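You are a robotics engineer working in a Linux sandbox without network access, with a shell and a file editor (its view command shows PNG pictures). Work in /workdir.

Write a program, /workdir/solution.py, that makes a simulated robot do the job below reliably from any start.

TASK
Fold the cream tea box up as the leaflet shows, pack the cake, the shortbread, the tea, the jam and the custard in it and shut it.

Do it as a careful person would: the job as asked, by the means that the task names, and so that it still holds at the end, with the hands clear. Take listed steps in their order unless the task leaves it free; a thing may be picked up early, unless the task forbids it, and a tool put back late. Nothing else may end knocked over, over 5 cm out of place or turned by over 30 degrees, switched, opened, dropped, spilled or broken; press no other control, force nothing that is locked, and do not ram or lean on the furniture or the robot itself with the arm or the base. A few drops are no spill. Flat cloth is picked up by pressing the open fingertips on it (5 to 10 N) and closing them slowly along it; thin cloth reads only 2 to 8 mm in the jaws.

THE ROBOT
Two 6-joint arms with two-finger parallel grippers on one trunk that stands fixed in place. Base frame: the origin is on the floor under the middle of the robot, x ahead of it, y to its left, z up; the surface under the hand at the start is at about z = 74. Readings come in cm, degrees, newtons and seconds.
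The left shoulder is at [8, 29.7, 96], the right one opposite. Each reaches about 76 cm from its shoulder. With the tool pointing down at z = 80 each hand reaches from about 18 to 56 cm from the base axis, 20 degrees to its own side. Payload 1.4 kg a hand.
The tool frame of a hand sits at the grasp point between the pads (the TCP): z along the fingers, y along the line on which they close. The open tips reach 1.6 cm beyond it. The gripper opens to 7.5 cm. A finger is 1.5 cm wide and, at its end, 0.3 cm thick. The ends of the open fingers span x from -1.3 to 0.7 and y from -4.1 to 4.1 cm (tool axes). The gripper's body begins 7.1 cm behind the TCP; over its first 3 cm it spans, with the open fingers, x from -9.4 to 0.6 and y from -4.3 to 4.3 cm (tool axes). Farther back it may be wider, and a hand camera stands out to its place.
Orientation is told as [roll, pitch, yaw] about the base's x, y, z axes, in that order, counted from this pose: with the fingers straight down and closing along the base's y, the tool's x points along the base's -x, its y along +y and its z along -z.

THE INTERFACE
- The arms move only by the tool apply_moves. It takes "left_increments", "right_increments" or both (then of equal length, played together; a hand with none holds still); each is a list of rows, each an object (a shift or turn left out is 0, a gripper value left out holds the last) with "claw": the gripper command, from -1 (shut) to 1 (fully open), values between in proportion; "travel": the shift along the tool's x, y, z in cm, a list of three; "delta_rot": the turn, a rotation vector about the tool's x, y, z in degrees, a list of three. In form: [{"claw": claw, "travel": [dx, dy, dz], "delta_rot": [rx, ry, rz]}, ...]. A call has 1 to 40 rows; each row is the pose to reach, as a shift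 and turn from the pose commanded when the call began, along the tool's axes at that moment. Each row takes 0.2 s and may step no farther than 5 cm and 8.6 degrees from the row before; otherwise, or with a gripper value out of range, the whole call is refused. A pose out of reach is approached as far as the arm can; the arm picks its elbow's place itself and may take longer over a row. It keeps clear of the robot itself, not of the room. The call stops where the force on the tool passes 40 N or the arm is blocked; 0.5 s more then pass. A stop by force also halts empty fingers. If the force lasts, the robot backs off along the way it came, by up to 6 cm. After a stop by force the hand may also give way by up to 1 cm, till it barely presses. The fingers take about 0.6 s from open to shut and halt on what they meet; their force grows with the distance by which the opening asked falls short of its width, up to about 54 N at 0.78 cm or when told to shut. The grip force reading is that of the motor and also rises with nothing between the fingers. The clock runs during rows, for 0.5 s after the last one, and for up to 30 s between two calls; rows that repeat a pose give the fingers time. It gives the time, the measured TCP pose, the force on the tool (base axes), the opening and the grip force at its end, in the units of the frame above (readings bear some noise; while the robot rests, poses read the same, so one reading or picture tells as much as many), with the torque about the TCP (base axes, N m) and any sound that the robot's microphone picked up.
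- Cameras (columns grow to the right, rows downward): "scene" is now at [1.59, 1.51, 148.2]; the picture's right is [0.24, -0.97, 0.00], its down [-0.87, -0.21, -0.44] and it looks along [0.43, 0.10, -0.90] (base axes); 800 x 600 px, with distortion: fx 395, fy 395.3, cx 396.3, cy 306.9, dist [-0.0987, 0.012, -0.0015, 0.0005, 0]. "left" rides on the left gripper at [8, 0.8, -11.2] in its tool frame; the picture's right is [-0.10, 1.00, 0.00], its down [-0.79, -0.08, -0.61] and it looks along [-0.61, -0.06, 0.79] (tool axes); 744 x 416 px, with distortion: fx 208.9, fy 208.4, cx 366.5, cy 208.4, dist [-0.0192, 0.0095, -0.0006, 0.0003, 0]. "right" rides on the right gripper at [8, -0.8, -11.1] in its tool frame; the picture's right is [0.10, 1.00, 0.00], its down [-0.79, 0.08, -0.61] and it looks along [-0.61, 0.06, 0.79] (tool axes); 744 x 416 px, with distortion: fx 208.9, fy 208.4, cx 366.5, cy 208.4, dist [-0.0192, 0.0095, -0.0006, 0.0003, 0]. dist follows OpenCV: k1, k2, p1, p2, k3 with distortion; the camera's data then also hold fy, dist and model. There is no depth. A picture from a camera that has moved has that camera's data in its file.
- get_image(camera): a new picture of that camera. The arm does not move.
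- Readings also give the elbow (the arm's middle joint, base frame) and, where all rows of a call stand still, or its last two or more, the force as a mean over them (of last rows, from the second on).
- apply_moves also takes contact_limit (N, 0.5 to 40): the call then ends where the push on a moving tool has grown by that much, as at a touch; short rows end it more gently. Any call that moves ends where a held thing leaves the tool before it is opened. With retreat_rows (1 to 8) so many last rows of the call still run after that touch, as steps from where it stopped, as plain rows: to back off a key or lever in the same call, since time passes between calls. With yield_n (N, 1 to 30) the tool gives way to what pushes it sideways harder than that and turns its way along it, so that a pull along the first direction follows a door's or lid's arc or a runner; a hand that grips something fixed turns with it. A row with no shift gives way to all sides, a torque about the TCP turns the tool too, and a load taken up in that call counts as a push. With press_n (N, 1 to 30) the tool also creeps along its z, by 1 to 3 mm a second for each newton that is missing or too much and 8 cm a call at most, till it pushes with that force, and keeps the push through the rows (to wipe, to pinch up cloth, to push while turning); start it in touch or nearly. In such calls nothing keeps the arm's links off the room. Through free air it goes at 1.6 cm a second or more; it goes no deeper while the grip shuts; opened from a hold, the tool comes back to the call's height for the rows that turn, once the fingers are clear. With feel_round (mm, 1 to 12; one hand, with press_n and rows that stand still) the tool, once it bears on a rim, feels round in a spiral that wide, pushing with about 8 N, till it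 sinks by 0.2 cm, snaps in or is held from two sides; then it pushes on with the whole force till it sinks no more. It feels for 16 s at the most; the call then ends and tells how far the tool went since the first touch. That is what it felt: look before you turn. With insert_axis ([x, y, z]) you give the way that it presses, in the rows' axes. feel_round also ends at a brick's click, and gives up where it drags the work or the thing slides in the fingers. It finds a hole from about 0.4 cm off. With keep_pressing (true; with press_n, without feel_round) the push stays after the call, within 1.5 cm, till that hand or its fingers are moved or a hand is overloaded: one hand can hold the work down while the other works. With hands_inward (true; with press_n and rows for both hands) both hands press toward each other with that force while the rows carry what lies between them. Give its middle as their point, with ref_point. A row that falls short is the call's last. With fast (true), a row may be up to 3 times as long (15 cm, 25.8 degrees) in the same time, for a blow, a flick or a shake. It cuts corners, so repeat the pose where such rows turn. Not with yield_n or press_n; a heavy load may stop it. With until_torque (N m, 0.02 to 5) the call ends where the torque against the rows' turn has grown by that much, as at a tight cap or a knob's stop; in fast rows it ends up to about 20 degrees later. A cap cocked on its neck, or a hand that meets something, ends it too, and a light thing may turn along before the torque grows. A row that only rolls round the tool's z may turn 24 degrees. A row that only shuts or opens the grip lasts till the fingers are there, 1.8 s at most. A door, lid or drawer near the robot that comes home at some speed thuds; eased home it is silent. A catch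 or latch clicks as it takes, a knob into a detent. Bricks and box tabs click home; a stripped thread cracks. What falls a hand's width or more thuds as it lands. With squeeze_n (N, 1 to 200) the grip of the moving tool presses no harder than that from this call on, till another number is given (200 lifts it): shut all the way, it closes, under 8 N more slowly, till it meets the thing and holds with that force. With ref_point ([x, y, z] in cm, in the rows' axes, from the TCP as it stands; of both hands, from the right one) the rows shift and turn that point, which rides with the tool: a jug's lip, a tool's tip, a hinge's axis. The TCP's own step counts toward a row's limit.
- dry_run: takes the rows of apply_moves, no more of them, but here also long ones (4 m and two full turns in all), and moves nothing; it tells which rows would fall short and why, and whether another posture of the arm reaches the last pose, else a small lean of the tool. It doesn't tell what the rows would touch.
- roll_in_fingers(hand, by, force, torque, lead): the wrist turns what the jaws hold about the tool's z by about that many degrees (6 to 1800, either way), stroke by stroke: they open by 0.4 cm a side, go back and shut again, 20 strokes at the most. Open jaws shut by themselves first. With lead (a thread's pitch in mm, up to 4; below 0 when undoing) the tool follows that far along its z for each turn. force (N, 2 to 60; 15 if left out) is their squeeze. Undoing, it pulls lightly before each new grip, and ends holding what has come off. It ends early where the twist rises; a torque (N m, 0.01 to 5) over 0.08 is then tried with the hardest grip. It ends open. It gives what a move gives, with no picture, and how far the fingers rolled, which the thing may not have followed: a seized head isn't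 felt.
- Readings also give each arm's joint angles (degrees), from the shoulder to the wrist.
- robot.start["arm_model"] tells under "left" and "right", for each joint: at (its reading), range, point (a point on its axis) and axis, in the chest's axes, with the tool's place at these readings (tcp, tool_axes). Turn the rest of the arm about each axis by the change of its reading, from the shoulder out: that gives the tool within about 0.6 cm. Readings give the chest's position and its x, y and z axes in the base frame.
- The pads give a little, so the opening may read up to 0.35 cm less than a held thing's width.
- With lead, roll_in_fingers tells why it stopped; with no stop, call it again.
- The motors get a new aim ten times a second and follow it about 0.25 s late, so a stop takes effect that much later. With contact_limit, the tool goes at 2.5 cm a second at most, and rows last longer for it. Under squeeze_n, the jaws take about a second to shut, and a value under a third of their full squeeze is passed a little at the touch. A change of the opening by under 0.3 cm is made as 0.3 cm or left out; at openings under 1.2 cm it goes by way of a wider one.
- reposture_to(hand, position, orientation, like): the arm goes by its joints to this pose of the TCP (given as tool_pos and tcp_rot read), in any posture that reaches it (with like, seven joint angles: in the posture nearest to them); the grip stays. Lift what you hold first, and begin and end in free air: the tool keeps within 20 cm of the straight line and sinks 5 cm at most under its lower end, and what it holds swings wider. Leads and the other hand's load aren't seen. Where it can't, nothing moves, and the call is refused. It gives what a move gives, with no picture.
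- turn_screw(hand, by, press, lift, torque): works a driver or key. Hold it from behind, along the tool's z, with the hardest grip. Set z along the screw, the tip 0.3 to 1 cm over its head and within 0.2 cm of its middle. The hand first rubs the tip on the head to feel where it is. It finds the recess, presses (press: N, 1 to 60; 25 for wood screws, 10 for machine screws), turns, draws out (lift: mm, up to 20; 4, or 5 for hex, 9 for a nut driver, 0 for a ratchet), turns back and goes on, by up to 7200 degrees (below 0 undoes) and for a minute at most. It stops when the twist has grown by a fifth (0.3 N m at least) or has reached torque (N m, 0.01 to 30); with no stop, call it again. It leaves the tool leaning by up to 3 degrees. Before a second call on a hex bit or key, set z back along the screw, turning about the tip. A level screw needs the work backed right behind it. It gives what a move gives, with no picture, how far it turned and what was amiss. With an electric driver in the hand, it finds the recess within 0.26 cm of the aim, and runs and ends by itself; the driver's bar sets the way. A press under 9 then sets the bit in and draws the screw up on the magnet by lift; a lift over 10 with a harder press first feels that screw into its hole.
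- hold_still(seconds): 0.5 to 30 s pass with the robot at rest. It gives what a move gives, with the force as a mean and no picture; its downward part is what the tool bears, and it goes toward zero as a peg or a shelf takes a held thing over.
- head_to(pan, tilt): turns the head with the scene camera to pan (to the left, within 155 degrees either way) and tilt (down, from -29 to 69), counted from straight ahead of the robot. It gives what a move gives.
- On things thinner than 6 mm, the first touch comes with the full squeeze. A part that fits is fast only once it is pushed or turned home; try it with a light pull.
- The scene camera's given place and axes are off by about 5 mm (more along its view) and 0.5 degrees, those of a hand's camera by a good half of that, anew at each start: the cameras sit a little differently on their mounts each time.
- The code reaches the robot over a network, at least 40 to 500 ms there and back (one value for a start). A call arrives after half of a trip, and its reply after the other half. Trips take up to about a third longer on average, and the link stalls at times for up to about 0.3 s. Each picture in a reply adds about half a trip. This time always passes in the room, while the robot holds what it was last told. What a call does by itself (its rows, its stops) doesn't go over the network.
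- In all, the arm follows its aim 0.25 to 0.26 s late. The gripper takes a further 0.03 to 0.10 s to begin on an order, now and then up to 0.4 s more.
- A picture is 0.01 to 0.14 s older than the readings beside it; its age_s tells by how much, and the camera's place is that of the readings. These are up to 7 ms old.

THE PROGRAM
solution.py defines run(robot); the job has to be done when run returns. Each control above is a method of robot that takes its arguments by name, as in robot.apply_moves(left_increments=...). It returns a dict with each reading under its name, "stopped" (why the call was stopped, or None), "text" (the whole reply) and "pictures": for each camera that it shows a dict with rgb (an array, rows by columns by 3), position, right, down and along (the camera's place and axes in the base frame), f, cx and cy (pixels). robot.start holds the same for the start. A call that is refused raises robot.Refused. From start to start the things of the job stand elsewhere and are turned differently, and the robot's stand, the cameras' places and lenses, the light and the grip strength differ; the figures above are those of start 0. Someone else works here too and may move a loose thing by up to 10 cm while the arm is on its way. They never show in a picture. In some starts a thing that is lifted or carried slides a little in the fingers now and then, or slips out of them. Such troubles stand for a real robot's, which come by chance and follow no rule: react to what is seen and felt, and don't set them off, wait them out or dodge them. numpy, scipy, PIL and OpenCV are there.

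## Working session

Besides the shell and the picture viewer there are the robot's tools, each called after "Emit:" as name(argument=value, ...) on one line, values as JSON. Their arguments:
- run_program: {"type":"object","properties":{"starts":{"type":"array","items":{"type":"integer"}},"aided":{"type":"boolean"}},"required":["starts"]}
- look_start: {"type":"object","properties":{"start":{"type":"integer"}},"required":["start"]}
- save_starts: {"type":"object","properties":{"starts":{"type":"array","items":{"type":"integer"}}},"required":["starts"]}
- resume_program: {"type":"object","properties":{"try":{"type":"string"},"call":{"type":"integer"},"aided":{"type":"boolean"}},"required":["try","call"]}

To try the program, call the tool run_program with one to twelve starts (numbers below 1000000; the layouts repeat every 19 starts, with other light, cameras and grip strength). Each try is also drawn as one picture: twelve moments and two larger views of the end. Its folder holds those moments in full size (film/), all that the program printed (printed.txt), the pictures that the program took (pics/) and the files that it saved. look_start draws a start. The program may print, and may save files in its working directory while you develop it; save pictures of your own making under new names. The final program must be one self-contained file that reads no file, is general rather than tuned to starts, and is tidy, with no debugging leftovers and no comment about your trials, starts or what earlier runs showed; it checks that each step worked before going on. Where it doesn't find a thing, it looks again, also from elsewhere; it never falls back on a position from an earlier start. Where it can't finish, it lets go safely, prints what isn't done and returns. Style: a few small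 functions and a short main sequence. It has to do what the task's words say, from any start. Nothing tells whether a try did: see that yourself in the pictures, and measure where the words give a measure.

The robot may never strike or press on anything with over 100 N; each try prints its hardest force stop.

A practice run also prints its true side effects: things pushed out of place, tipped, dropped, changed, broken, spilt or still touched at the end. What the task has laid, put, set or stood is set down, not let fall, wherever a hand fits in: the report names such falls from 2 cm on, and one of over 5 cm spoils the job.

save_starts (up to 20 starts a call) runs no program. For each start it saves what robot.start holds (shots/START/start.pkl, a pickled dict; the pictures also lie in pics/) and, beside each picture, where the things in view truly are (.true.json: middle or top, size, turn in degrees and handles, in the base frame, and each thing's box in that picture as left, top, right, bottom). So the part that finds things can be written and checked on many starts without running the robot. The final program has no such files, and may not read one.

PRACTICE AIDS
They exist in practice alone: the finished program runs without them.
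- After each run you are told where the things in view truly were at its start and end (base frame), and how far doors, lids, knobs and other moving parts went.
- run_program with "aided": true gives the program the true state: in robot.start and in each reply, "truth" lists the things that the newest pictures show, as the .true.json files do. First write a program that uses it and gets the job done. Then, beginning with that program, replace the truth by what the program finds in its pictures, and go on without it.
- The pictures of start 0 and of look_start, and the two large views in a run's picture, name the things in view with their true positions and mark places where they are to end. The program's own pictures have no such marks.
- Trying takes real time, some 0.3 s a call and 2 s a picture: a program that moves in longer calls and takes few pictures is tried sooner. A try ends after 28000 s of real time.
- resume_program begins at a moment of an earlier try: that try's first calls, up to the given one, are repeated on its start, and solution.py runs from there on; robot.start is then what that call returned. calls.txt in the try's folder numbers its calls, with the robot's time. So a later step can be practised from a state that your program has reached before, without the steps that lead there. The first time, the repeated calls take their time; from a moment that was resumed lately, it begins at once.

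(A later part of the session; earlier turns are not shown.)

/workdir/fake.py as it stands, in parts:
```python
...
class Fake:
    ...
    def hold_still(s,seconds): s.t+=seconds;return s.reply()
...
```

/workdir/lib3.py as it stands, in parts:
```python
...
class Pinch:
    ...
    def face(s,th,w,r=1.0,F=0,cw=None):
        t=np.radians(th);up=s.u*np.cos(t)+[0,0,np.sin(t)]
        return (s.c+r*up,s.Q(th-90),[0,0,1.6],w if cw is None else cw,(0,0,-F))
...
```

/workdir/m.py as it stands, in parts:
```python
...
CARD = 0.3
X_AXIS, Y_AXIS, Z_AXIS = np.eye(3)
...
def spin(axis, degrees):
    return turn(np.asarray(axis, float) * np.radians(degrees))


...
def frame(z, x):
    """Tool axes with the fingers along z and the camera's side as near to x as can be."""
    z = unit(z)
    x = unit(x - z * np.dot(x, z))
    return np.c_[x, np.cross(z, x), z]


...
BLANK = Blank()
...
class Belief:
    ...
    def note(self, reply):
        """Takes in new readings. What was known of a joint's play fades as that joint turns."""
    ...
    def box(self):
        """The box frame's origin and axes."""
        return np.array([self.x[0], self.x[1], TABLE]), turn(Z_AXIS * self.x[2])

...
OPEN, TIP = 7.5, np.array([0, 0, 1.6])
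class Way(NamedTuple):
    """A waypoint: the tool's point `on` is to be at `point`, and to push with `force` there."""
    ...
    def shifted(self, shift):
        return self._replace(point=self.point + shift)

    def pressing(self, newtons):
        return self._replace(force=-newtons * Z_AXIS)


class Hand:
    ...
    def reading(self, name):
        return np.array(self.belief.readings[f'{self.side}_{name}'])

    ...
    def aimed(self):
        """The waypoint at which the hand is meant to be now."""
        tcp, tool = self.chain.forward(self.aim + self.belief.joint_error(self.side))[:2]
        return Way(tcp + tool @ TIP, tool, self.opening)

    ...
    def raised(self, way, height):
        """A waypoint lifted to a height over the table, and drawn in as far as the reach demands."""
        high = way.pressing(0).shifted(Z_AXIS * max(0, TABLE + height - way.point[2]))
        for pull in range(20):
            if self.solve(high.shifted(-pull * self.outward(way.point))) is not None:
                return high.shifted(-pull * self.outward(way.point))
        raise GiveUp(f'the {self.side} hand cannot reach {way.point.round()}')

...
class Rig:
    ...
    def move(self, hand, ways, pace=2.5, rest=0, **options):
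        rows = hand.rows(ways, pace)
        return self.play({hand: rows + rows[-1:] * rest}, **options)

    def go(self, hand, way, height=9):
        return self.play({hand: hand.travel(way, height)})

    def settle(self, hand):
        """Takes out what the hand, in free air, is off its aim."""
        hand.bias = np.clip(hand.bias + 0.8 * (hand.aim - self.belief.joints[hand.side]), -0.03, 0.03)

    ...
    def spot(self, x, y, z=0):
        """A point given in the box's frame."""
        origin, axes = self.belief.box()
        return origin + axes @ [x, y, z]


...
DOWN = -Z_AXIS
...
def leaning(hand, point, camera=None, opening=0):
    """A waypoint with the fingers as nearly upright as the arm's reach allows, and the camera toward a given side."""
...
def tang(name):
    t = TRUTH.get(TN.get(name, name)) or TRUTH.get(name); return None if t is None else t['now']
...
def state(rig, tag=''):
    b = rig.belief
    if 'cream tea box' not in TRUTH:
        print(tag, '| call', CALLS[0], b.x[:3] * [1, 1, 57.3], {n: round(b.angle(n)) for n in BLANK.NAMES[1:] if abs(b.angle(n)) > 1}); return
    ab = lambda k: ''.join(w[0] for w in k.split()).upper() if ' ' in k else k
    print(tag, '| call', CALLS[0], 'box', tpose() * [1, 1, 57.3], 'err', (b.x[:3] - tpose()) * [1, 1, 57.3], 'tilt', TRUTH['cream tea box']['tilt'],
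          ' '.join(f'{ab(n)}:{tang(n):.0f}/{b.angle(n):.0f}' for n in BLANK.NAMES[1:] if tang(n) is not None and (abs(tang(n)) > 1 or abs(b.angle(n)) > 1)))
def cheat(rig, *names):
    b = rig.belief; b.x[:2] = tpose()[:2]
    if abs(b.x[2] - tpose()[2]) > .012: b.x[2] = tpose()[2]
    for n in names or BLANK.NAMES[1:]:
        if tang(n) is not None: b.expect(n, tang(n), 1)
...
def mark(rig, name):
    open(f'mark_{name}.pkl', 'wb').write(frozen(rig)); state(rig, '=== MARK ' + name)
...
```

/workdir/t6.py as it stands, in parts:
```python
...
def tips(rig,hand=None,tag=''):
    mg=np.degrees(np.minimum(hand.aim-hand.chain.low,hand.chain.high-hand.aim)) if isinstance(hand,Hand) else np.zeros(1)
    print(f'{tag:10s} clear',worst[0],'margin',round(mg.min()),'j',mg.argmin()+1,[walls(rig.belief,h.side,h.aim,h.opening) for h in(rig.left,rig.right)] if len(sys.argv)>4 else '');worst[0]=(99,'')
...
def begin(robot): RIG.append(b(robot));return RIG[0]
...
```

```bash
cd /workdir && cat src/e_fold.py src/dev.py build.py ex/e5.py ex/e1.py
```

```text
# ---------------------------------------------------------------- folding

def press(rig, hand, way, newtons=24, height=9):
    """Sets the fingertips on the card and leaves them pressing."""
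    rig.go(hand, way.shifted(1.2 * Z_AXIS), height)
    rig.settle(hand)
    rig.move(hand, [way, way.pressing(newtons)], 1)


def release(rig, hand, height=8):
    rig.move(hand, [hand.aimed(), hand.raised(hand.aimed(), height)])


def hold(rig, hand, x, y, camera, roll=0):
    """Pins the card to the table with shut fingers."""
    axes = rig.belief.box()[1]
    way = leaning(hand, rig.spot(x, y, CARD), axes @ camera)
    press(rig, hand, way._replace(axes=spin(axes[:, 0], roll) @ way.axes))


class Crease:
    """A level crease of a flat panel, with waypoints in the plane across it: `out` from the crease, and up."""

    def __init__(self, rig, name, along, camera):
        _, point, out, outline = BLANK.PANELS[name]
        axes = rig.belief.box()[1]
        self.length = np.sort((np.array(outline) - point) @ out)[-1]
        self.origin = rig.spot(*np.add(point, along), CARD / 2)
        self.out, self.camera = axes @ [*out, 0], axes @ camera
        self.outer = np.sign(frame(DOWN, self.camera)[:, 1] @ self.out)

    def way(self, place, gap, finger, roll=0, force=(0, 0)):
        """Puts a fingertip (1 the outer, -1 the inner) at a place, with the hand rolled inward."""
        axes = frame(self.out * np.sin(roll) + DOWN * np.cos(roll), self.camera)
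        return Way(self.origin + place[0] * self.out + place[1] * Z_AXIS, axes, gap,
                   np.array([0, self.outer * finger * gap / 2, 1.6]), force[0] * self.out + force[1] * Z_AXIS)


def pry(rig, hand, crease):
    """Lifts a flat panel's edge off the table: one finger presses behind the crease, the other catches the edge."""
    back = min(2, OPEN - crease.length - 0.9)
    span = back + crease.length
    both = crease.way((OPEN / 2 - 1 - back, 0), OPEN, -2 / OPEN, -0.04)
    press(rig, hand, both, height=7)
    tips(rig, hand, 'down')
    gap = span - 0.7
    rig.move(hand, [crease.way((gap / 2 - 1 - back, 0), gap, -2 / gap, -0.04, (0, -24))], 1, 2, squeeze_n=35)
    tips(rig, hand, 'shut')
    ways = []
    for angle in np.radians(np.arange(5, 41, 5)):
        out, up = back + crease.length * np.cos(angle), crease.length * np.sin(angle) - CARD
        gap = np.hypot(out, up)
        way = crease.way((-back, CARD / 2), gap, -1, np.arctan2(up, out), (0, -24))
        ways.append(way._replace(opening=gap - 0.7 - angle))
    rig.move(hand, ways, 1.5)
    tips(rig, hand, 'arc')
    rig.move(hand, [crease.way((-back, 0.5), OPEN, -1, np.arctan2(up, out))])


def crease_over(rig, hand, crease, start, end):
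    """Pushes a raised panel over with the outer finger: first by its edge, then by its face."""
    length, radius = crease.length, crease.length - 1.3
    edge = length * np.array([np.cos(start), np.sin(start)])
    low = np.clip(edge[1] - 1.5, 0.3, radius - 0.3)
    rig.move(hand, [crease.way((edge[0] + 1, max(low, hand.where()[2] - TABLE)), OPEN, 1)])
    rig.move(hand, [crease.way((edge[0] + 1, low), OPEN, 1)])
    tips(rig, hand, 'ready')
    ways = [crease.way((edge[0], low), OPEN, 1, force=(-2, 0))]
    for angle in np.arange(start + 0.1, 1.2, 0.1):
        up = min(low + length * np.sin(angle) - edge[1], radius)
        ways.append(crease.way((length * np.cos(angle), up), 5, 1, force=(-3, 1)))
    rig.move(hand, ways, 1)
    tips(rig, hand, 'edge')
    for group in (np.radians([80, 90, 100, 110, 120]), np.linspace(np.radians(130), end, 5)):
        rig.move(hand, [crease.way(((radius) * np.cos(a) + 0.2 * np.sin(a), radius * np.sin(a) - 0.2 * np.cos(a)), 3.5, 1,
                                   force=(-5 * np.sin(a), 5 * np.cos(a))) for a in group], 1)
        tips(rig, hand, 'face')
    rig.move(hand, [crease.way((radius * np.cos(a) + 0.3, radius * np.sin(a) + 0.3), 3.5, 1) for a in np.arange(end, 1.0, -0.3)]
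             + [crease.way((3, radius), 5, 1), crease.way((3, 7), 5, 1)])
    tips(rig, hand, 'off')


# ---- development helpers
import pickle, base64, zlib, time
np.set_printoptions(suppress=True, precision=2, linewidth=190)
TRUTH, SHOTS, CALLS = {}, [], [0]
class Spy:
    def __init__(s, robot, calls=0):
        s.r, s.start = robot, robot.start; CALLS[0] = calls; s.eat(robot.start)
    def eat(s, r):
        for t in r.get('truth', []) or []: TRUTH[t['name'].replace('cream tea box ', '')] = t
    def __getattr__(s, name):
        f = getattr(s.r, name)
        if not callable(f) or name == 'Refused': return f
        def g(**kw):
            r = f(**kw); CALLS[0] += 1; s.eat(r)
            if name not in ('get_image', 'dry_run'):
                ex = [l for l in r['text'].split('\n') if l and not l.startswith(('left_', 'right_', 'chest', 'head', 'clock', 'left joints allow', 'right joints allow', 'stops so far'))]
                if ex: print('   !!', CALLS[0], ex)
            return r
        return g
TN = {'front': 'front wall', 'top': 'wall top', 'inner': 'inner wall', 'back': 'back wall', 'flap': 'lid flap', 'left wing': 'left lid wing', 'right wing': 'right lid wing'}
def tang(name):
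    t = TRUTH.get(TN.get(name, name)) or TRUTH.get(name); return None if t is None else t['now']
def tpose():
    b = TRUTH['cream tea box']; return np.array([*b['centre'][:2], np.radians(b['yaw'] % 360 - 180)])
def state(rig, tag=''):
    b = rig.belief
    if 'cream tea box' not in TRUTH:
        print(tag, '| call', CALLS[0], b.x[:3] * [1, 1, 57.3], {n: round(b.angle(n)) for n in BLANK.NAMES[1:] if abs(b.angle(n)) > 1}); return
    ab = lambda k: ''.join(w[0] for w in k.split()).upper() if ' ' in k else k
    print(tag, '| call', CALLS[0], 'box', tpose() * [1, 1, 57.3], 'err', (b.x[:3] - tpose()) * [1, 1, 57.3], 'tilt', TRUTH['cream tea box']['tilt'],
          ' '.join(f'{ab(n)}:{tang(n):.0f}/{b.angle(n):.0f}' for n in BLANK.NAMES[1:] if tang(n) is not None and (abs(tang(n)) > 1 or abs(b.angle(n)) > 1)))
def cheat(rig, *names):
    b = rig.belief; b.x[:2] = tpose()[:2]
    if abs(b.x[2] - tpose()[2]) > .012: b.x[2] = tpose()[2]
    for n in names or BLANK.NAMES[1:]:
        if tang(n) is not None: b.expect(n, tang(n), 1)
def tips(rig, hand, tag=''):
    o, B = rig.belief.box(); w = float(hand.reading('opening')); a = hand.aimed()
    print(tag, hand.side[0], 'aim', (a.point - o) @ B, 'tips', *[(hand.where([0, k * w / 2, 1.6]) - o) @ B for k in ((1, -1) if w > .5 else (0,))], 'F', hand.reading('wrist_force') @ B, 'w', w, hand.reading('gripper_force'), end=' '); state(rig)
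def frozen(rig):
    rig.belief.readings = {k: v for k, v in rig.belief.readings.items() if k not in ('pictures', 'text', 'truth')}
    robot, rig.robot = rig.robot, None
    def plain(o):
        if isinstance(o, (Rig, Hand, Belief, Chain)): return ('obj', type(o).__name__, id(o), {k: plain(v) for k, v in o.__dict__.items()})
        if isinstance(o, dict): return {k: plain(v) for k, v in o.items()}
        if isinstance(o, tuple) and hasattr(o, '_fields'): return ('nt', type(o).__name__, [plain(v) for v in o])
        return o
    d = pickle.dumps((plain(rig), CALLS[0], TRUTH)); rig.robot = robot; return d
def thaw(data):
    seen = {}
    def rich(o):
        if isinstance(o, tuple) and len(o) == 4 and isinstance(o[0], str) and o[0] == 'obj':
            if o[2] not in seen:
                seen[o[2]] = x = object.__new__(globals()[o[1]]); x.__dict__.update({k: rich(v) for k, v in o[3].items()})
            return seen[o[2]]
        if isinstance(o, tuple) and len(o) == 3 and isinstance(o[0], str) and o[0] == 'nt': return globals()[o[1]](*[rich(v) for v in o[2]])
        if isinstance(o, dict): return {k: rich(v) for k, v in o.items()}
        return o
    p, calls, truth = pickle.loads(data); return rich(p), calls, truth
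def mark(rig, name):
    open(f'mark_{name}.pkl', 'wb').write(frozen(rig)); state(rig, '=== MARK ' + name)
def begin(robot):
    if 'SAVED' not in globals(): return Rig(Spy(robot))
    rig, calls, truth = thaw(zlib.decompress(base64.b64decode(SAVED))); TRUTH.update(truth); rig.robot = Spy(robot, calls); return rig
_picture = Rig.picture
def picture(rig, name):
    pic = rig.robot.get_image(camera=name)['pictures'][name]
    ok, jpg = cv2.imencode('.png', pic['rgb'])
    open(f'shot_{CALLS[0]:04d}_{name}.pkl', 'wb').write(pickle.dumps((name, {**pic, 'rgb': jpg}, frozen(rig))))
    return rig.belief.view(name, pic)
Rig.picture = picture
def load_shot(f):
    name, pic, fr = pickle.load(open(f, 'rb')); pic['rgb'] = cv2.imdecode(pic['rgb'], 1); rig, calls, truth = thaw(fr)
    TRUTH.clear(); TRUTH.update(truth); CALLS[0] = calls; return rig, name, pic
"""build.py EXPERIMENT [RUN MARK]: writes solution.py (and m.py)"""
import sys,glob,base64,zlib,pickle
core=''.join(open(f).read() for f in sorted(glob.glob('src/[a-z]_*.py')))
dev=open('src/dev.py').read()
open('m.py','w').write(core+dev+open('src/dbg.py').read())
if len(sys.argv)>1:
    out=core+dev
    if len(sys.argv)>2:
        d=glob.glob(f'runs/{int(sys.argv[2]):03d}_*')[0];data=open(f'{d}/mark_{sys.argv[3]}.pkl','rb').read()
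        out+=f"SAVED={base64.b64encode(zlib.compress(data))!r}\n";print('resume',d,'call',pickle.loads(data)[1])
    open('solution.py','w').write(out+open(f'ex/{sys.argv[1]}.py').read())
def trial(rig, hand, name, along, cam, N, back, sq, step=5, top=45):
    c = Crease(rig, name, along, cam); L = c.length; span = back + L
    def show(t):
        w = float(hand.reading('opening')); a = [hand.where([0, k * c.outer * w / 2, 1.6]) - c.origin + [0, 0, .15] for k in (-1, 1)]
        F = hand.reading('wrist_force'); r = np.degrees(np.arcsin(rig.belief.arm(hand.side)[1][:, 2] @ c.out))
        print(f'  {t:8s} in', np.array([a[0] @ c.out, a[0][2]]), 'out', np.array([a[1] @ c.out, a[1][2]]), f'roll {r:.1f} F', np.array([F @ c.out, F[2]]), 'w', w, hand.reading('gripper_force'), 'th', tang(name), tpose()[:2])
    print(name, N, back, sq)
    g0 = min(OPEN, span + 1.3)
    press(rig, hand, c.way((g0 / 2 - .5 - back - .2, 0), g0, -1 / g0, -0.04), 20, 7); show('down')
    for rep in range(2):
        gap = span - 0.4
        rig.move(hand, [c.way((gap / 2 - .5 - back, 0), gap, -1 / gap, -0.04, (0, -20))], 1, 2, squeeze_n=200); show('shut')
        while hand.reading('gripper_force') < sq and gap > span - 1.4:
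            gap -= .31; rig.move(hand, [hand.aimed()._replace(opening=gap).pressing(20)], 1, 1); show('more')
        g = float(hand.reading('opening')); ways = []
        for a in np.arange(5, top + 1, 5):
            ways.append(c.way((-back, CARD / 2), g, -1, np.radians(a * .85 - 2.3), (0, -N))._replace(opening=gap))
            if a % step == 0:
                rig.move(hand, ways, 1.5); ways = []; show(f'{a:.0f}')
                if hand.reading('gripper_force') < 1 and tang(name) < a - 15: break
        rig.move(hand, [c.way((-back, CARD / 2), g0, -1, np.radians(a * .85 - 2.3), (0, -N)), c.way((g0 / 2 - .5 - back - .2, 0), g0, -1 / g0, -0.04, (0, -20))], 1.5, 1); show('again')
        span = back + L * np.cos(np.radians(tang(name)))
    release(rig, hand); show('end')

def run(robot):
    rig = begin(robot); L, R = rig.left, rig.right
    trial(rig, R, 'flap', (0, 0), -X_AXIS, 20, 1., 10, 15)
    trial(rig, R, 'right wing', (0, -23), -Y_AXIS, 20, 1., 10, 15)
    trial(rig, R, 'right side', (0, -2), -Y_AXIS, 20, 1., 10, 15)
    trial(rig, R, 'left wing', (0, -23), -Y_AXIS, 20, 1., 10, 15)
def run(robot):
    rig = begin(robot)
    find_box(rig); state(rig)
    calibrate(rig, rig.right, [(0, -6, 12, 0), (2, -14, 5, 70), (-3, -22, 5, -70), (6, -4, 4, 0), (-3, 4, 4, 70), (0, 0, 4, -60)])
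    park(rig, rig.right); state(rig)
    calibrate(rig, rig.left, [(0, 12, 12, 0), (-4, 8, 5, 70), (5, 12, 5, -70), (-6, 0, 4, 0)])
    park(rig, rig.left)
    rig.belief.fit([rig.picture('scene')])
    mark(rig, 'cal')
```

View /workdir/start0/pics/000_scene.png

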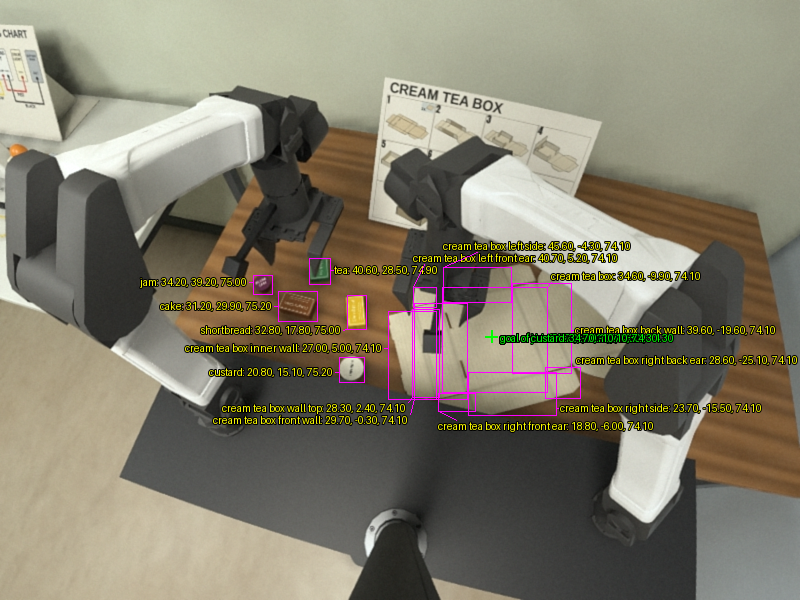

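```bash
cd /workdir && cat col.py fake.py t6.py t5.py pr.sh ov.py src/dbg.py; ls runs; ls runs/023_start9 runs/023_start9/film; python3 t5.py
```

```text
"""distances between the arms' parts (development only)"""
from m import *
def gjk(A,B):
    v=A.mean(0)-B.mean(0);S=np.zeros((0,3))
    from scipy.optimize import nnls
    for _ in range(25):
        w=A[(A@v).argmin()]-B[(B@v).argmax()]
        if len(S) and v@v-v@w<1e-3*(v@v)+1e-6: break
        S=np.vstack([S,w]);l=nnls(np.vstack([S.T,1e3*np.ones(len(S))]),np.r_[0,0,0,1e3])[0];v=l@S;S=S[l>0]
        if v@v<1e-6: return 0.
    return np.sqrt(v@v)
def parts(chain,q,opening=7.5):
    t,R,P,A=chain.forward(q);H=[p@R.T+t for p in hand_shape(opening)]
    j5=P[4]-A[4]*((P[4]-t)@A[4]-(np.array([-4.4,0,-16.6])@R.T)@A[4])
    return dict(f1=H[0],r1=H[1],f2=H[2],r2=H[3],body=H[4],neck=H[5],cam=H[6],wrist=np.array([j5,P[3]]),j5=np.array([P[4],j5]),j4=np.array([P[3]-3*A[3],P[3]+3*A[3]]),fore=np.array([P[2],P[3]]))
RAD=dict(f1=.3,r1=.6,f2=.3,r2=.6,body=.8,neck=.8,cam=0,wrist=3.5,j5=5.2,j4=4.2,fore=4.2)
BEAM=block((-7,13.3),(-42,42),(81,87.5))
def clearance(chains,q,w):
    a,b=(parts(chains[k],q[k],w[k]) for k in('left','right'));best=(99,'')
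    for i in a:
        for j in b:
            if np.linalg.norm(a[i].mean(0)-b[j].mean(0))<26: best=min(best,(round(gjk(a[i],b[j])-RAD[i]-RAD[j],1),f'L.{i}-R.{j}'))
    for k in chains:
        p=parts(chains[k],q[k],7.5)
        for i in('r1','r2','body','f1','f2'):
            if p[i][:,0].min()<20: best=min(best,(round(gjk(p[i],BEAM)-2.2,1),f'{k}.{i}-beam'))
        z=min(p[i][:,2].min() for i in('cam','body'))-TABLE
        if z<3: best=min(best,(round(z,1),f'{k}-table'))
    return best
def walls(belief,side,q,w,skip=()):
    rots,sh=belief.placed()[:2];p=parts(belief.chains[side],q+belief.joint_error(side),w);best=(99,'')
    for k,(n,v) in enumerate(BLANK.PANELS.items()):
        o=np.c_[np.array(v[3]),np.zeros(len(v[3]))]@rots[k].T+sh[k]
        if o[:,2].max()<TABLE+1 or n in skip: continue
        for i in('f1','f2','r1','r2','body','cam'): best=min(best,(round(gjk(p[i],o)-.15,1),f'{side}.{i}-{n}'))
    return best
"""Kinematic stand-in for the robot: checks row limits and reach."""
from m import *
class Fake:
    class Refused(Exception): pass
    def __init__(s,start):
        s.start=start;s.ch={k:Chain(start,k) for k in('left','right')}
        s.q={k:np.radians(start[k+'_joint angles'])[Chain.JOINTS] for k in s.ch};s.cmd={k:s.ch[k].forward(s.q[k])[:2] for k in s.ch};s.w={k:7.5 for k in s.ch};s.t=0;s.hook=None
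    def reply(s):
        r=dict(stopped=None,text='',clock=s.t)
        for k in s.ch:
            p,R=s.ch[k].forward(s.q[k])[:2];r[k+'_tool_pos']=p;r[k+'_tcp_rot']=Rotation.from_matrix(R@np.diag([-1,1,-1])).as_euler('xyz',degrees=True)
            r[k+'_joint angles']=np.insert(np.degrees(s.q[k]),2,0);r[k+'_opening']=s.w[k];r[k+'_gripper_force']=0;r[k+'_wrist_force']=np.zeros(3)
        return r
    def apply_moves(s,**kw):
        base=dict(s.cmd);rows={k:kw[k+'_increments'] for k in s.ch if k+'_increments' in kw};n=len(list(rows.values())[0]);assert n<=40
        for i in range(n):
            for k in rows:
                w=rows[k][i];p=base[k][0]+base[k][1]@w['travel'];R=base[k][1]@turn(np.radians(w['delta_rot']))
                assert np.linalg.norm(p-s.cmd[k][0])<5 and np.degrees(np.linalg.norm(rotvec_of(R.T@s.cmd[k][1])))<8.6
                s.cmd[k]=p,R;s.q[k],e=s.ch[k].inverse(p,R,s.q[k],0);s.w[k]=(w['claw']+1)*3.75
                if e>.1: print('  fake: miss',k,e,p)
            s.t+=.2
            if s.hook: s.hook(s)
        s.t+=.7;return s.reply()
    def reposture_to(s,**kw): return s.reply()
    def hold_still(s,seconds): s.t+=seconds;return s.reply()
    def head_to(s,**kw): return s.reply()
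    def get_image(s,camera): return dict(pictures=s.start['pictures'])
"""t6.py EXP RUN MARK: run an experiment on the kinematic stand-in"""
from fake import *
from col import clearance,walls
import m,sys,glob,os
d=glob.glob(f'runs/{int(sys.argv[2]):03d}_*')[0];n=int(d.split('start')[-1])
s=pickle.load(open(f'shots/{n}/start.pkl','rb'));f=Fake(s);data=open(f'{d}/mark_{sys.argv[3]}.pkl','rb').read()
r=thaw(data)[0]
for h in(r.left,r.right): f.q[h.side]=r.belief.joints[h.side];f.cmd[h.side]=h.sent
m.SAVED=base64.b64encode(zlib.compress(data));Rig.picture=m._picture;Belief.fit=lambda s,c:1;m.state=lambda *a:0;m.FAKE=True
worst=[(99,'')];RIG=[]
def hook(f):
    rig=RIG[0];q={h.side:f.q[h.side]-h.torque/h.STIFFNESS for h in(rig.left,rig.right)};worst[0]=min(worst[0],clearance(f.ch,q,f.w))
def tips(rig,hand=None,tag=''):
    mg=np.degrees(np.minimum(hand.aim-hand.chain.low,hand.chain.high-hand.aim)) if isinstance(hand,Hand) else np.zeros(1)
    print(f'{tag:10s} clear',worst[0],'margin',round(mg.min()),'j',mg.argmin()+1,[walls(rig.belief,h.side,h.aim,h.opening) for h in(rig.left,rig.right)] if len(sys.argv)>4 else '');worst[0]=(99,'')
f.hook=hook;m.tips=tips;m.mark=lambda rig,n:tips(rig,None,n);b=m.begin
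def begin(robot): RIG.append(b(robot));return RIG[0]
m.begin=begin;m.tang=lambda n:15. if RIG[0].belief.angle(n)<1 and n in m.__dict__.get('PRIED',[]) else RIG[0].belief.angle(n)
exec(open(f'ex/{sys.argv[1]}.py').read(),m.__dict__)
t=time.time();m.run(f);print('robot s',f.t,'cpu',time.time()-t)
import json,glob,pickle,numpy as np
for n in range(19):
    T={}
    for f in glob.glob(f'shots/{n}/pics/*.true.json'):
        for t in json.load(open(f))['things']: T[t['name']]=t
    b=T['cream tea box'];s=pickle.load(open(f'shots/{n}/start.pkl','rb'))
    print(n,'box',b['centre'][:2],round(b['yaw']%360-180),'|',' '.join(f"{k[:4]}({T[k]['centre'][0]:.0f},{T[k]['centre'][1]:.0f})" for k in('cake','shortbread','tea','jam','custard') if k in T),'| other',[ (k,T[k].get('centre',[0,0])[:2]) for k in T if not k.startswith('cream tea box') and k not in('cake','shortbread','tea','jam','custard')], np.round(s['left_tool_pos']),np.round(s['right_tool_pos']))
#!/bin/bash
d=$(ls -d runs/0* runs/[1-9]* 2>/dev/null | tail -1); [ -n "$1" ] && d=$(ls -d runs/$(printf %03d $1)_*)
sed 's/ err \[[^]]*\]//; s/ tilt 0//; s/  */ /g; s/\[ /[/g' $d/printed.txt | cut -c1-260
"""ov.py RUN cols zoom [calls...]: refit saved shots and draw overlays"""
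from m import *
import sys,glob
d=glob.glob(f'runs/{int(sys.argv[1]):03d}_*')[0];cols=int(sys.argv[2]);z=float(sys.argv[3]);want=[int(a) for a in sys.argv[4:]]
tiles=[]
for f in sorted(glob.glob(d+'/shot_*.pkl')):
    if want and int(f.split('_')[-2]) not in want: continue
    rig,name,pic=load_shot(f);cam=rig.belief.view(name,pic);q=rig.belief.fit([cam]);im=overlay(rig.belief,cam)
    if name=='scene': im=im[92:508,28:772].copy()
    cv2.putText(im,f.split('/')[-1][5:-4]+f' {q:.2f}',(5,20),0,.6,(255,255,0),2);tiles.append(cv2.resize(im,None,fx=z,fy=z,interpolation=cv2.INTER_AREA));state(rig,f[-18:])
while len(tiles)%cols: tiles.append(tiles[0]*0)
Image.fromarray(np.vstack([np.hstack(tiles[i:i+cols]) for i in range(0,len(tiles),cols)])).save('v/a.png')
import pickle,json,time
from PIL import Image
np.set_printoptions(suppress=True,precision=2,linewidth=170)
def overlay(b,cam,zoom=1,crop=None):
    b.seat(cam);e=Edges(cam,cam.free,b.placed());im=(cam.rgb*(0.75+.25*cam.free[...,None])).astype(np.uint8)
    im=cv2.resize(im,None,fx=zoom,fy=zoom,interpolation=cv2.INTER_CUBIC)
    if len(e.kind):
        f,t=e.search(np.full(len(e.kind),3.))
        for uv,k,ff,tt in zip(e.uv,e.kind,f,t):
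            c=[(0,255,0),(0,120,255),(255,0,255)][k] if tt>.1 and abs(ff)<1.5 else (255,0,0)
            cv2.circle(im,tuple(np.round((uv+.5)*zoom-.5).astype(int)),1,c,-1)
    return im
002_start6
003_start6
004_start12
005_start12
006_start12
007_start12
008_start12
009_start12
010_start12
011_start12
012_start12
013_start12
014_start12
015_start12
016_start12
017_start9
018_start9
019_start9
020_start9
021_start9
022_start9
023_start9
runs/023_start9:
calls.txt
film
film.png
pics
printed.txt
solution.py

runs/023_start9/film:
00_56s.png
01_56s.png
02_70s.png
03_75s.png
04_85s.png
05_91s.png
06_102s.png
07_108s.png
08_122s.png
09_129s.png
10_146s.png
11_152s.png
0 box [34.6, -9.9] 27 | cake(31,30) shor(33,18) tea(41,28) jam(34,39) cust(21,15) | other [] [30. 26. 95.] [27.  2. 95.]
1 box [33.1, -22.9] -3 | cake(52,-2) shor(37,24) tea(22,8) jam(32,8) cust(42,1) | other [] [32.  9. 95.] [ 29. -16. 100.]
2 box [42.8, -23.3] -8 | cake(35,21) shor(27,10) tea(55,6) jam(44,3) cust(27,-1) | other [] [ 26.   9. 102.] [ 35. -17.  95.]
3 box [38.4, -22.6] 19 | cake(43,6) shor(47,23) tea(32,3) jam(26,11) cust(58,-11) | other [] [31. 11. 95.] [ 33. -21.  95.]
4 box [32.5, -9.1] -33 | cake(25,30) shor(47,20) tea(26,16) jam(38,18) cust(43,36) | other [] [ 28.  28. 101.] [27. -4. 95.]
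5 box [45.4, -21.0] -48 | cake(55,7) shor(32,4) tea(40,20) jam(49,20) cust(70,7) | other [] [29. 17. 98.] [ 31. -12.  95.]
6 box [41.8, -16.9] -5 | cake(59,16) shor(54,6) tea(47,19) jam(38,13) cust(51,12) | other [] [35. 18. 95.] [ 30. -14.  98.]
7 box [48.2, -12.0] -4 | cake(52,27) shor(62,10) tea(34,15) jam(43,13) cust(32,23) | other [] [ 28.  18. 100.] [ 32. -10.  95.]
8 box [34.8, -15.5] 5 | cake(54,5) shor(43,30) tea(55,31) jam(40,22) cust(35,14) | other [] [35. 28. 97.] [ 26.  -6. 101.]
9 box [39.3, -10.7] -3 | cake(24,32) shor(31,14) tea(48,36) jam(53,17) cust(44,19) | other [] [35. 28. 95.] [27. -5. 95.]
10 box [44.5, -21.6] 7 | cake(54,15) shor(63,8) tea(48,7) jam(37,3) cust(38,12) | other [] [ 27.  45. 100.] [ 35. -18.  95.]
11 box [40.7, -27.3] -16 | cake(35,7) shor(57,3) tea(31,-3) jam(40,17) cust(49,2) | other [] [29. 43. 99.] [ 31. -24.  99.]
12 box [35.7, -11.5] 6 | cake(28,20) shor(48,17) tea(39,19) jam(27,11) cust(57,2) | other [] [34. 21. 95.] [ 28. -43.  98.]
13 box [41.0, -4.9] 31 | cake(55,13) shor(64,21) tea(34,24) jam(47,28) cust(49,36) | other [] [32. 23. 95.] [27. -1. 95.]
14 box [31.5, -12.4] -5 | cake(49,10) shor(47,31) tea(26,16) jam(36,19) cust(32,31) | other [] [ 28.  18. 101.] [26. -7. 99.]
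15 box [36.2, -4.6] -17 | cake(42,21) shor(23,20) tea(53,18) jam(60,24) cust(37,30) | other [] [33. 33. 95.] [27. -6. 95.]
16 box [28.1, -14.9] -6 | cake(55,18) shor(38,11) tea(22,13) jam(34,18) cust(32,30) | other [] [32. 24. 98.] [32. -8. 95.]
17 box [45.8, -20.6] -22 | cake(56,10) shor(46,27) tea(26,2) jam(27,14) cust(36,16) | other [] [29. 16. 98.] [ 32. -10.  98.]
18 box [45.8, -19.4] 6 | cake(56,14) shor(35,22) tea(48,10) jam(47,28) cust(36,12) | other [] [33. 21. 95.] [ 27.  -4. 100.]
```

```bash
cd /workdir && cat > src/e_fold.py <<'EOF'


# ---------------------------------------------------------------- folding

def press(rig, hand, way, newtons=20, height=9):
    """Sets the fingertips on the card and leaves them pressing."""
    rig.go(hand, way.shifted(1.2 * Z_AXIS), height)
    rig.settle(hand)
    rig.move(hand, [way] + [way.pressing(newtons * k) for k in (0.25, 0.5, 0.75, 1)], 1)


def release(rig, hand, height=8):
    rig.move(hand, [hand.aimed(), hand.raised(hand.aimed(), height)])


def hold(rig, hand, x, y, roll=0, opening=0):
    """Pins the card to the table."""
    axes = rig.belief.box()[1]
    way = leaning(hand, rig.spot(x, y, CARD), -axes[:, 0], opening)
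    press(rig, hand, way._replace(axes=spin(axes[:, 0], roll) @ way.axes))


class Crease:
    """A level crease of a flat panel, with waypoints in the plane across it: `out` from the crease, and up."""

    def __init__(self, rig, name, along, camera):
        _, point, out, outline = BLANK.PANELS[name]
        axes = rig.belief.box()[1]
        self.length = np.sort((np.array(outline) - point) @ out)[-1]
        if name == 'inner':
            self.length -= 0.3
        self.origin = rig.spot(*np.add(point, along), CARD / 2)
        self.out, self.camera = axes @ [*out, 0], axes @ camera
        self.outer = np.sign(frame(DOWN, self.camera)[:, 1] @ self.out)

    def way(self, place, gap, finger, roll=0, force=(0, 0)):
        """Puts a fingertip (1 the outer, -1 the inner) at a place, with the hand rolled inward."""
        axes = frame(self.out * np.sin(roll) + DOWN * np.cos(roll), self.camera)
        return Way(self.origin + place[0] * self.out + place[1] * Z_AXIS, axes, gap,
                   np.array([0, self.outer * finger * gap / 2, 1.6]), force[0] * self.out + force[1] * Z_AXIS)


def pry(rig, hand, crease, back=1.0):
    """Lifts a flat panel's edge off the table: one finger presses behind the crease, the other catches the edge."""
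    span, push = back + crease.length, (0, -20)
    wide = min(OPEN, span + 1.3)
    astride = crease.way((wide / 2 - 0.7 - back, 0), wide, -1 / wide, -0.04, push)
    press(rig, hand, astride.pressing(0), height=7)
    for roll, rest in ((0.63, 0.2), (0.63, 0.4)):
        gap = span - 0.4
        rig.move(hand, [crease.way((gap / 2 - 0.5 - back, 0), gap, -1 / gap, -0.04, push)], 1, 2, squeeze_n=200)
        while hand.reading('gripper_force') < 10 and gap > span - 1.4:
            gap -= 0.31
            rig.move(hand, [hand.aimed()._replace(opening=gap).pressing(20)], 1, 1)
        tips(rig, hand, 'shut')
        width = float(hand.reading('opening'))
        rig.move(hand, [crease.way((-back, CARD / 2), width, -1, angle, push)._replace(opening=gap)
                        for angle in np.linspace(0.03, roll, 9)], 1.5)
        tips(rig, hand, 'rolled')
        rig.move(hand, [crease.way((-back, CARD / 2), wide, -1, roll, push), astride], 1.5, 1)
        span = back + crease.length * np.cos(rest)
    release(rig, hand)


def crease_over(rig, hand, crease, start, end, seconds=0):
    """Pushes a raised panel over with the outer finger: first by its edge, then by its face."""
    length, radius = crease.length, crease.length - 1.3
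    edge = length * np.array([np.cos(start), np.sin(start)])
    low = np.clip(edge[1] - 1.5, 0.3, radius - 0.3)
    rig.go(hand, crease.way((edge[0] + 1, edge[1] + 1.5), OPEN, 1), 7)
    rig.move(hand, [crease.way((edge[0] + 1, low), OPEN, 1)])
    tips(rig, hand, 'ready')
    ways = [crease.way((edge[0], low), OPEN, 1, force=(-2, 0))]
    for angle in np.arange(start + 0.1, 1.2, 0.1):
        up = min(low + length * np.sin(angle) - edge[1], radius)
        ways.append(crease.way((length * np.cos(angle), up), 5, 1, force=(-3, 1)))
    rig.move(hand, ways, 1)
    tips(rig, hand, 'edge')
    for group in (np.radians([80, 90, 100, 110, 120]), np.linspace(np.radians(130), end, 5)):
        rig.move(hand, [crease.way(((radius) * np.cos(a) + 0.2 * np.sin(a), radius * np.sin(a) - 0.2 * np.cos(a)), 3.5, 1,
                                   force=(-5 * np.sin(a), 5 * np.cos(a))) for a in group], 1)
        tips(rig, hand, 'face')
    if seconds:
        rig.belief.note(rig.robot.hold_still(seconds=seconds))
    rig.move(hand, [crease.way((radius * np.cos(a) + 0.3, radius * np.sin(a) + 0.3), 3.5, 1) for a in np.arange(end, 1.3, -0.3)]
             + [crease.way((1.5, radius + 1), 5, 1), crease.way((1.5, 7), 5, 1)])
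    tips(rig, hand, 'off')


def fold_ear(rig, hand, s, t, end):
    """Swings an ear in with the shut fingers. s and t are the signs of its crease's X and Y."""
    axes = rig.belief.box()[1]

    def way(degrees, off=0.0, z=3.5, force=0.0):
        a = np.radians(degrees)
        along, normal = np.array([-s * np.sin(a), t * np.cos(a), 0]), np.array([-s * np.cos(a), -t * np.sin(a), 0])
        place = np.array([s * 9.65, t * 7.82, z]) + 3.6 * along - normal * (off + 0.15 + np.abs(normal) @ [1.25, 0.8, 0])
        return leaning(hand, rig.spot(*(place - [0.65, 0, 0])), -axes[:, 0])._replace(force=axes @ normal * force)

    rig.go(hand, way(0, 1.5, 6.5), 8)
    rig.move(hand, [way(0, 1.5)])
    tips(rig, hand, 'ready')
    for group in (np.arange(0, 91, 15), np.linspace(105, end, 5)):
        rig.move(hand, [way(a, force=1.5) for a in group], 1.5)
        tips(rig, hand, 'ear')
    rig.move(hand, [way(a, 0.3) for a in np.linspace(end - 20, 70, 4)] + [way(70, 0.5, 7.5)])
    tips(rig, hand, 'off')
EOF
cat > ex/e6.py <<'EOF'
def run(robot):
    rig = begin(robot); L, R = rig.left, rig.right
    for name in ('left side', 'right side'):
        pry(rig, R, Crease(rig, name, (0, -2), -Y_AXIS)); cheat(rig); state(rig, name)
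    pry(rig, R, Crease(rig, 'inner', (0, 0), -X_AXIS)); cheat(rig); state(rig, 'inner')
    rig.go(R, leaning(R, rig.spot(0, -12, 8), -Y_AXIS, OPEN), 8)
    mark(rig, 'pried')
    hold(rig, L, -2.5, 11, -20)
    for name in ('left side', 'right side'):
        crease_over(rig, R, Crease(rig, name, (0, -4.5), -Y_AXIS), np.radians(max(15, tang(name))), np.radians(172)); cheat(rig)
    mark(rig, 'sides')
    for s in (1, -1):
        fold_ear(rig, R, s, -1, 155); cheat(rig)
    release(rig, L, 9)
    rig.go(L, leaning(L, rig.spot(0, 16, 9), -X_AXIS), 9)
    hold(rig, R, -2.5, -11.5, 15)
    for s in (1, -1):
        fold_ear(rig, L, s, 1, 155); cheat(rig)
    mark(rig, 'ears')
EOF
python3 build.py e6 17 cal && python3 t6.py e6 17 cal
```

```text
resume runs/017_start9 call 27
shut       clear (99, '') margin 18 j 4 
rolled     clear (99, '') margin 58 j 6 
shut       clear (99, '') margin 19 j 4 
rolled     clear (99, '') margin 58 j 6 
shut       clear (np.float64(3.8), 'right.r1-beam') margin 50 j 3 
rolled     clear (np.float64(3.3), 'right.r1-beam') margin 14 j 4 
shut       clear (np.float64(4.1), 'right.r1-beam') margin 50 j 3 
rolled     clear (np.float64(3.3), 'right.r1-beam') margin 14 j 4 
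shut       clear (np.float64(4.1), 'right.r1-beam') margin 13 j 4 
rolled     clear (99, '') margin 59 j 5 
shut       clear (99, '') margin 13 j 4 
rolled     clear (99, '') margin 59 j 5 
pried      clear (99, '') margin 0 j 1 
ready      clear (np.float64(3.5), 'L.body-R.body') margin 28 j 4 
edge       clear (np.float64(3.3), 'L.body-R.body') margin 29 j 4 
face       clear (np.float64(3.5), 'L.body-R.r1') margin 34 j 4 
face       clear (np.float64(2.9), 'L.j5-R.j5') margin 42 j 4 
off        clear (np.float64(3.1), 'L.j5-R.j5') margin 24 j 4 
ready      clear (np.float64(1.8), 'L.j4-R.j5') margin 46 j 3 
edge       clear (np.float64(3.2), 'L.body-R.r2') margin 50 j 4 
face       clear (np.float64(3.3), 'L.body-R.r2') margin 48 j 4 
face       clear (np.float64(2.8), 'L.body-R.body') margin 52 j 4 
off        clear (np.float64(3.0), 'L.body-R.body') margin 43 j 4 
sides      clear (99, '') margin 0 j 1 
ready      clear (np.float64(3.4), 'L.j4-R.j5') margin 22 j 4 
ear        clear (np.float64(12.8), 'L.body-R.body') margin 35 j 4 
ear        clear (np.float64(9.3), 'L.body-R.body') margin 31 j 4 
off        clear (np.float64(11.1), 'L.body-R.body') margin 27 j 4 
ready      clear (np.float64(15.6), 'L.j5-R.r1') margin 38 j 3 
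ear        clear (np.float64(12.0), 'L.j5-R.j5') margin 50 j 4 
ear        clear (np.float64(8.6), 'L.j5-R.j5') margin 49 j 4 
off        clear (np.float64(9.9), 'L.j5-R.j5') margin 42 j 4 
ready      clear (np.float64(13.7), 'L.body-R.j5') margin 41 j 4 
ear        clear (np.float64(13.1), 'L.body-R.body') margin 32 j 4 
ear        clear (np.float64(10.4), 'L.body-R.body') margin 39 j 4 
off        clear (np.float64(11.9), 'L.j5-R.j4') margin 26 j 4 
ready      clear (np.float64(11.9), 'L.j5-R.j4') margin 47 j 4 
ear        clear (np.float64(9.6), 'L.j5-R.j4') margin 37 j 4 
ear        clear (np.float64(6.1), 'L.j5-R.j4') margin 33 j 4 
off        clear (np.float64(7.8), 'L.j5-R.j4') margin 33 j 4 
ears       clear (99, '') margin 0 j 1 
robot s 168.99999999999926 cpu 3.7288877964019775
```

Emit:
resume_program(try="runs/017_start9", call=27, aided=true)

```text
start 9: the program ran to its end; ended at 207 s after 74 calls; force stops 0; side effects: teabox back is still touched; picture: runs/024_start9/film.png
truly, at the start (base frame, cm): cream tea box middle [39.3, -10.7, 74.1], turned 177.0 degrees; cake middle [24.3, 31.7, 75.2], turned 40.0 degrees; cream tea box inside top [39.3, -10.8, 74.3], turned 177.0 degrees; shortbread middle [30.7, 14.3, 75.0], turned -126.0 degrees; tea middle [47.9, 35.7, 74.9], turned -82.0 degrees; jam middle [53.3, 17.2, 75.0], turned -121.0 degrees; custard middle [43.6, 19.3, 75.2], turned 138.0 degrees; cream tea box right front ear middle [27.6, 0.7, 74.1], turned to -0.0 degrees (shut 90.0, open 0.0); cream tea box right side middle [27.0, -10.0, 74.1], turned to 0.0 degrees (shut 90.0, open 0.0); cream tea box front wall middle [39.9, 0.1, 74.1], turned to -0.0 degrees (shut 90.0, open 0.0); cream tea box wall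 top middle [40.1, 3.1, 74.1], turned to -0.0 degrees (shut 90.0, open 0.0); cream tea box right back ear middle [26.4, -20.7, 74.1], turned to 0.0 degrees (shut 90.0, open 0.0); cream tea box inner wall middle [40.2, 6.1, 74.1], turned to -0.0 degrees (shut 90.0, open 0.0); cream tea box back wall middle [38.7, -21.5, 74.1], turned to -0.0 degrees (shut 90.0, open 0.0); cream tea box left front ear middle [52.2, -0.6, 74.1], turned to -0.0 degrees (shut 90.0, open 0.0); cream tea box left side middle [51.6, -11.4, 74.1], turned to 0.0 degrees (shut 90.0, open 0.0)
truly, at the end (base frame, cm): cream tea box middle [40.3, -11.3, 74.2], turned -176.0 degrees; cake middle [24.3, 31.7, 75.2], turned 40.0 degrees; cream tea box inside top [40.4, -11.4, 74.3], turned -176.0 degrees; shortbread middle [30.7, 14.3, 75.0], turned -126.0 degrees; tea middle [47.9, 35.7, 74.9], turned -82.0 degrees; jam middle [53.3, 17.2, 75.0], turned -121.0 degrees; custard middle [43.6, 19.3, 75.2], turned 138.0 degrees; cream tea box back wall middle [41.0, -22.1, 74.1], turned to -0.0 degrees (shut 90.0, open 0.0); cream tea box right back ear middle [29.1, -22.8, 75.4], turned to 0.0 degrees (shut 90.0, open 0.0); cream tea box right front ear middle [27.7, -1.3, 75.4], turned to 0.0 degrees (shut 90.0, open 0.0); cream tea box lid middle [41.7, -32.3, 74.2], turned to 0.1 degrees (shut 90.0, open 0.0); cream tea box right lid wing middle [30.5, -33.4, 74.2], turned to 0.0 degrees (shut 90.0, open 0.0); cream tea box front wall middle [39.6, -0.5, 74.2], turned to 0.0 degrees (shut 90.0, open 0.0); cream tea box wall top middle [39.5, 2.5, 74.2], turned to 10.2 degrees (shut 90.0, open 0.0); cream tea box inner wall middle [39.3, 5.4, 74.7], turned to -1.1 degrees (shut 90.0, open 0.0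); cream tea box right side middle [28.4, -12.0, 75.4], turned to 28.4 degrees (shut 90.0, open 0.0)
truly, parts that move: cream tea box right front ear turns from 90 (shut) to 0 (open) degrees: -0 at the start, -0 to -0 on the way, 0 at the end; cream tea box right side turns from 90 (shut) to 0 (open) degrees: 0 at the start, 0 to 59.1 on the way, 28.4 at the end; cream tea box front wall turns from 90 (shut) to 0 (open) degrees: -0 at the start, -0.1 to 0.1 on the way, 0 at the end; cream tea box wall top turns from 90 (shut) to 0 (open) degrees: -0 at the start, -0 to 37.2 on the way, 10.2 at the end; cream tea box right back ear turns from 90 (shut) to 0 (open) degrees: 0 at the start, 0 to 0 on the way, 0 at the end; cream tea box inner wall turns from 90 (shut) to 0 (open) degrees: -0 at the start, -1.4 to 15 on the way, -1.1 at the end; cream tea box back wall turns from 90 (shut) to 0 (open) degrees: -0 at the start, -0.1 to -0 on the way, -0 at the end; cream tea box left front ear turns from 90 (shut) to 0 (open) degrees: -0 at the start, -0 to 0.1 on the way, 0.1 at the end
0.57   7.  ] F [-1.18  0.38 -1.4 ] w 0.0 35.3  | call 82 box [ 40.4 -11.3   4. ] err [0. 0. 0.] tilt 0 top:10/10 inner:-1/-1 LS:12/12 RS:28/29
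ready r aim [-13.2  -11.42   3.5 ] tips [-14.5  -11.22   3.29] F [ 0.34 -0.93  1.3 ] w 0.0 35.5  | call 84 box [ 40.4 -11.3   4. ] err [0. 0. 0.] tilt 0 top:10/10 inner:-1/-1 LS:12/12 RS:28/29
ear r aim [-6.7  -8.77  3.5 ] tips [-7.35 -8.29  3.26] F [-3.97 -0.93  1.5 ] w 0.0 35.6  | call 85 box [ 40.4 -11.3   4. ] err [0. 0. 0.] tilt 0 top:10/10 inner:-1/-1 LS:12/12 RS:28/29
ear r aim [-7.31 -5.24  3.5 ] tips [-8.78 -5.24  3.14] F [ 3.51  0.06 -0.8 ] w 0.0 35.9  | call 86 box [ 40.4 -11.3   4. ] err [0. 0. 0.] tilt 0 top:10/10 inner:-1/-1 LS:12/12 RS:28/29
off r aim [ -7.54 -10.77   7.5 ] tips [ -7.69 -10.29   7.23] F [-0.88  0.26 -1.6 ] w 0.0 34.9  | call 87 box [ 40.4 -11.3   4. ] err [0. 0. 0.] tilt 0 top:10/10 inner:-1/-1 LS:12/12 RS:28/29
ready l aim [11.9  11.42  3.5 ] tips [12.46 11.67  4.04] F [-8.06  5.17  0.3 ] w 0.0 36.7  | call 93 box [ 40.3 -11.3   4. ] err [0.1 0.  0. ] tilt 0 top:10/10 inner:-1/-1 LS:12/12 RS:28/29
ear l aim [5.4  8.77 3.5 ] tips [5.31 8.59 2.6 ] F [ 7.82 -5.76 -1.5 ] w 0.0 36.0  | call 94 box [ 40.3 -11.3   4. ] err [0.1 0.  0. ] tilt 0 top:10/10 inner:-1/-1 LS:12/12 RS:28/29
ear l aim [6.01 5.24 3.5 ] tips [7.2  4.97 3.84] F [ 4.22 -4.1  -0.4 ] w 0.0 36.5  | call 95 box [ 40.3 -11.3   4. ] err [0.1 0.  0. ] tilt 0 top:10/10 inner:-1/-1 LS:12/12 RS:28/29
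off l aim [ 6.24 10.77  7.5 ] tips [ 7.11 10.73  7.04] F [ 5.86 -5.12  0.4 ] w 0.0 36.6  | call 96 box [ 40.3 -11.3   4. ] err [0.1 0.  0. ] tilt 0 top:10/10 inner:-1/-1 LS:12/12 RS:28/29
ready l aim [-13.2   11.42   3.5 ] tips [-12.89  11.61   3.34] F [ 0.19 -0.21  1.6 ] w 0.0 36.7  | call 98 box [ 40.3 -11.3   4. ] err [0. 0. 0.] tilt 0 top:10/10 inner:-1/-1 LS:12/12 RS:28/29
ear l aim [-6.7   8.77  3.5 ] tips [-5.25  8.01  3.86] F [-4.23  5.41  1.2 ] w 0.0 36.1  | call 99 box [ 40.3 -11.3   4. ] err [0. 0. 0.] tilt 0 top:10/10 inner:-1/-1 LS:12/12 RS:28/29
ear l aim [-7.31  5.24  3.5 ] tips [-6.92  5.08  3.74] F [-5.03  6.87  0.7 ] w 0.0 36.5  | call 100 box [ 40.3 -11.3   4. ] err [0. 0. 0.] tilt 0 top:10/10 inner:-1/-1 LS:12/12 RS:28/29
off l aim [-7.54 10.77  7.5 ] tips [-6.87 10.56  7.32] F [-0.16 -0.79 -2.  ] w 0.0 36.3  | call 101 box [ 40.3 -11.3   4. ] err [0. 0. 0.] tilt 0 top:10/10 inner:-1/-1 LS:12/12 RS:28/29
=== MARK ears | call 101 box [ 40.3 -11.3   4. ] err [0. 0. 0.] tilt 0 top:10/10 inner:-1/-1 LS:12/12 RS:28/28
```

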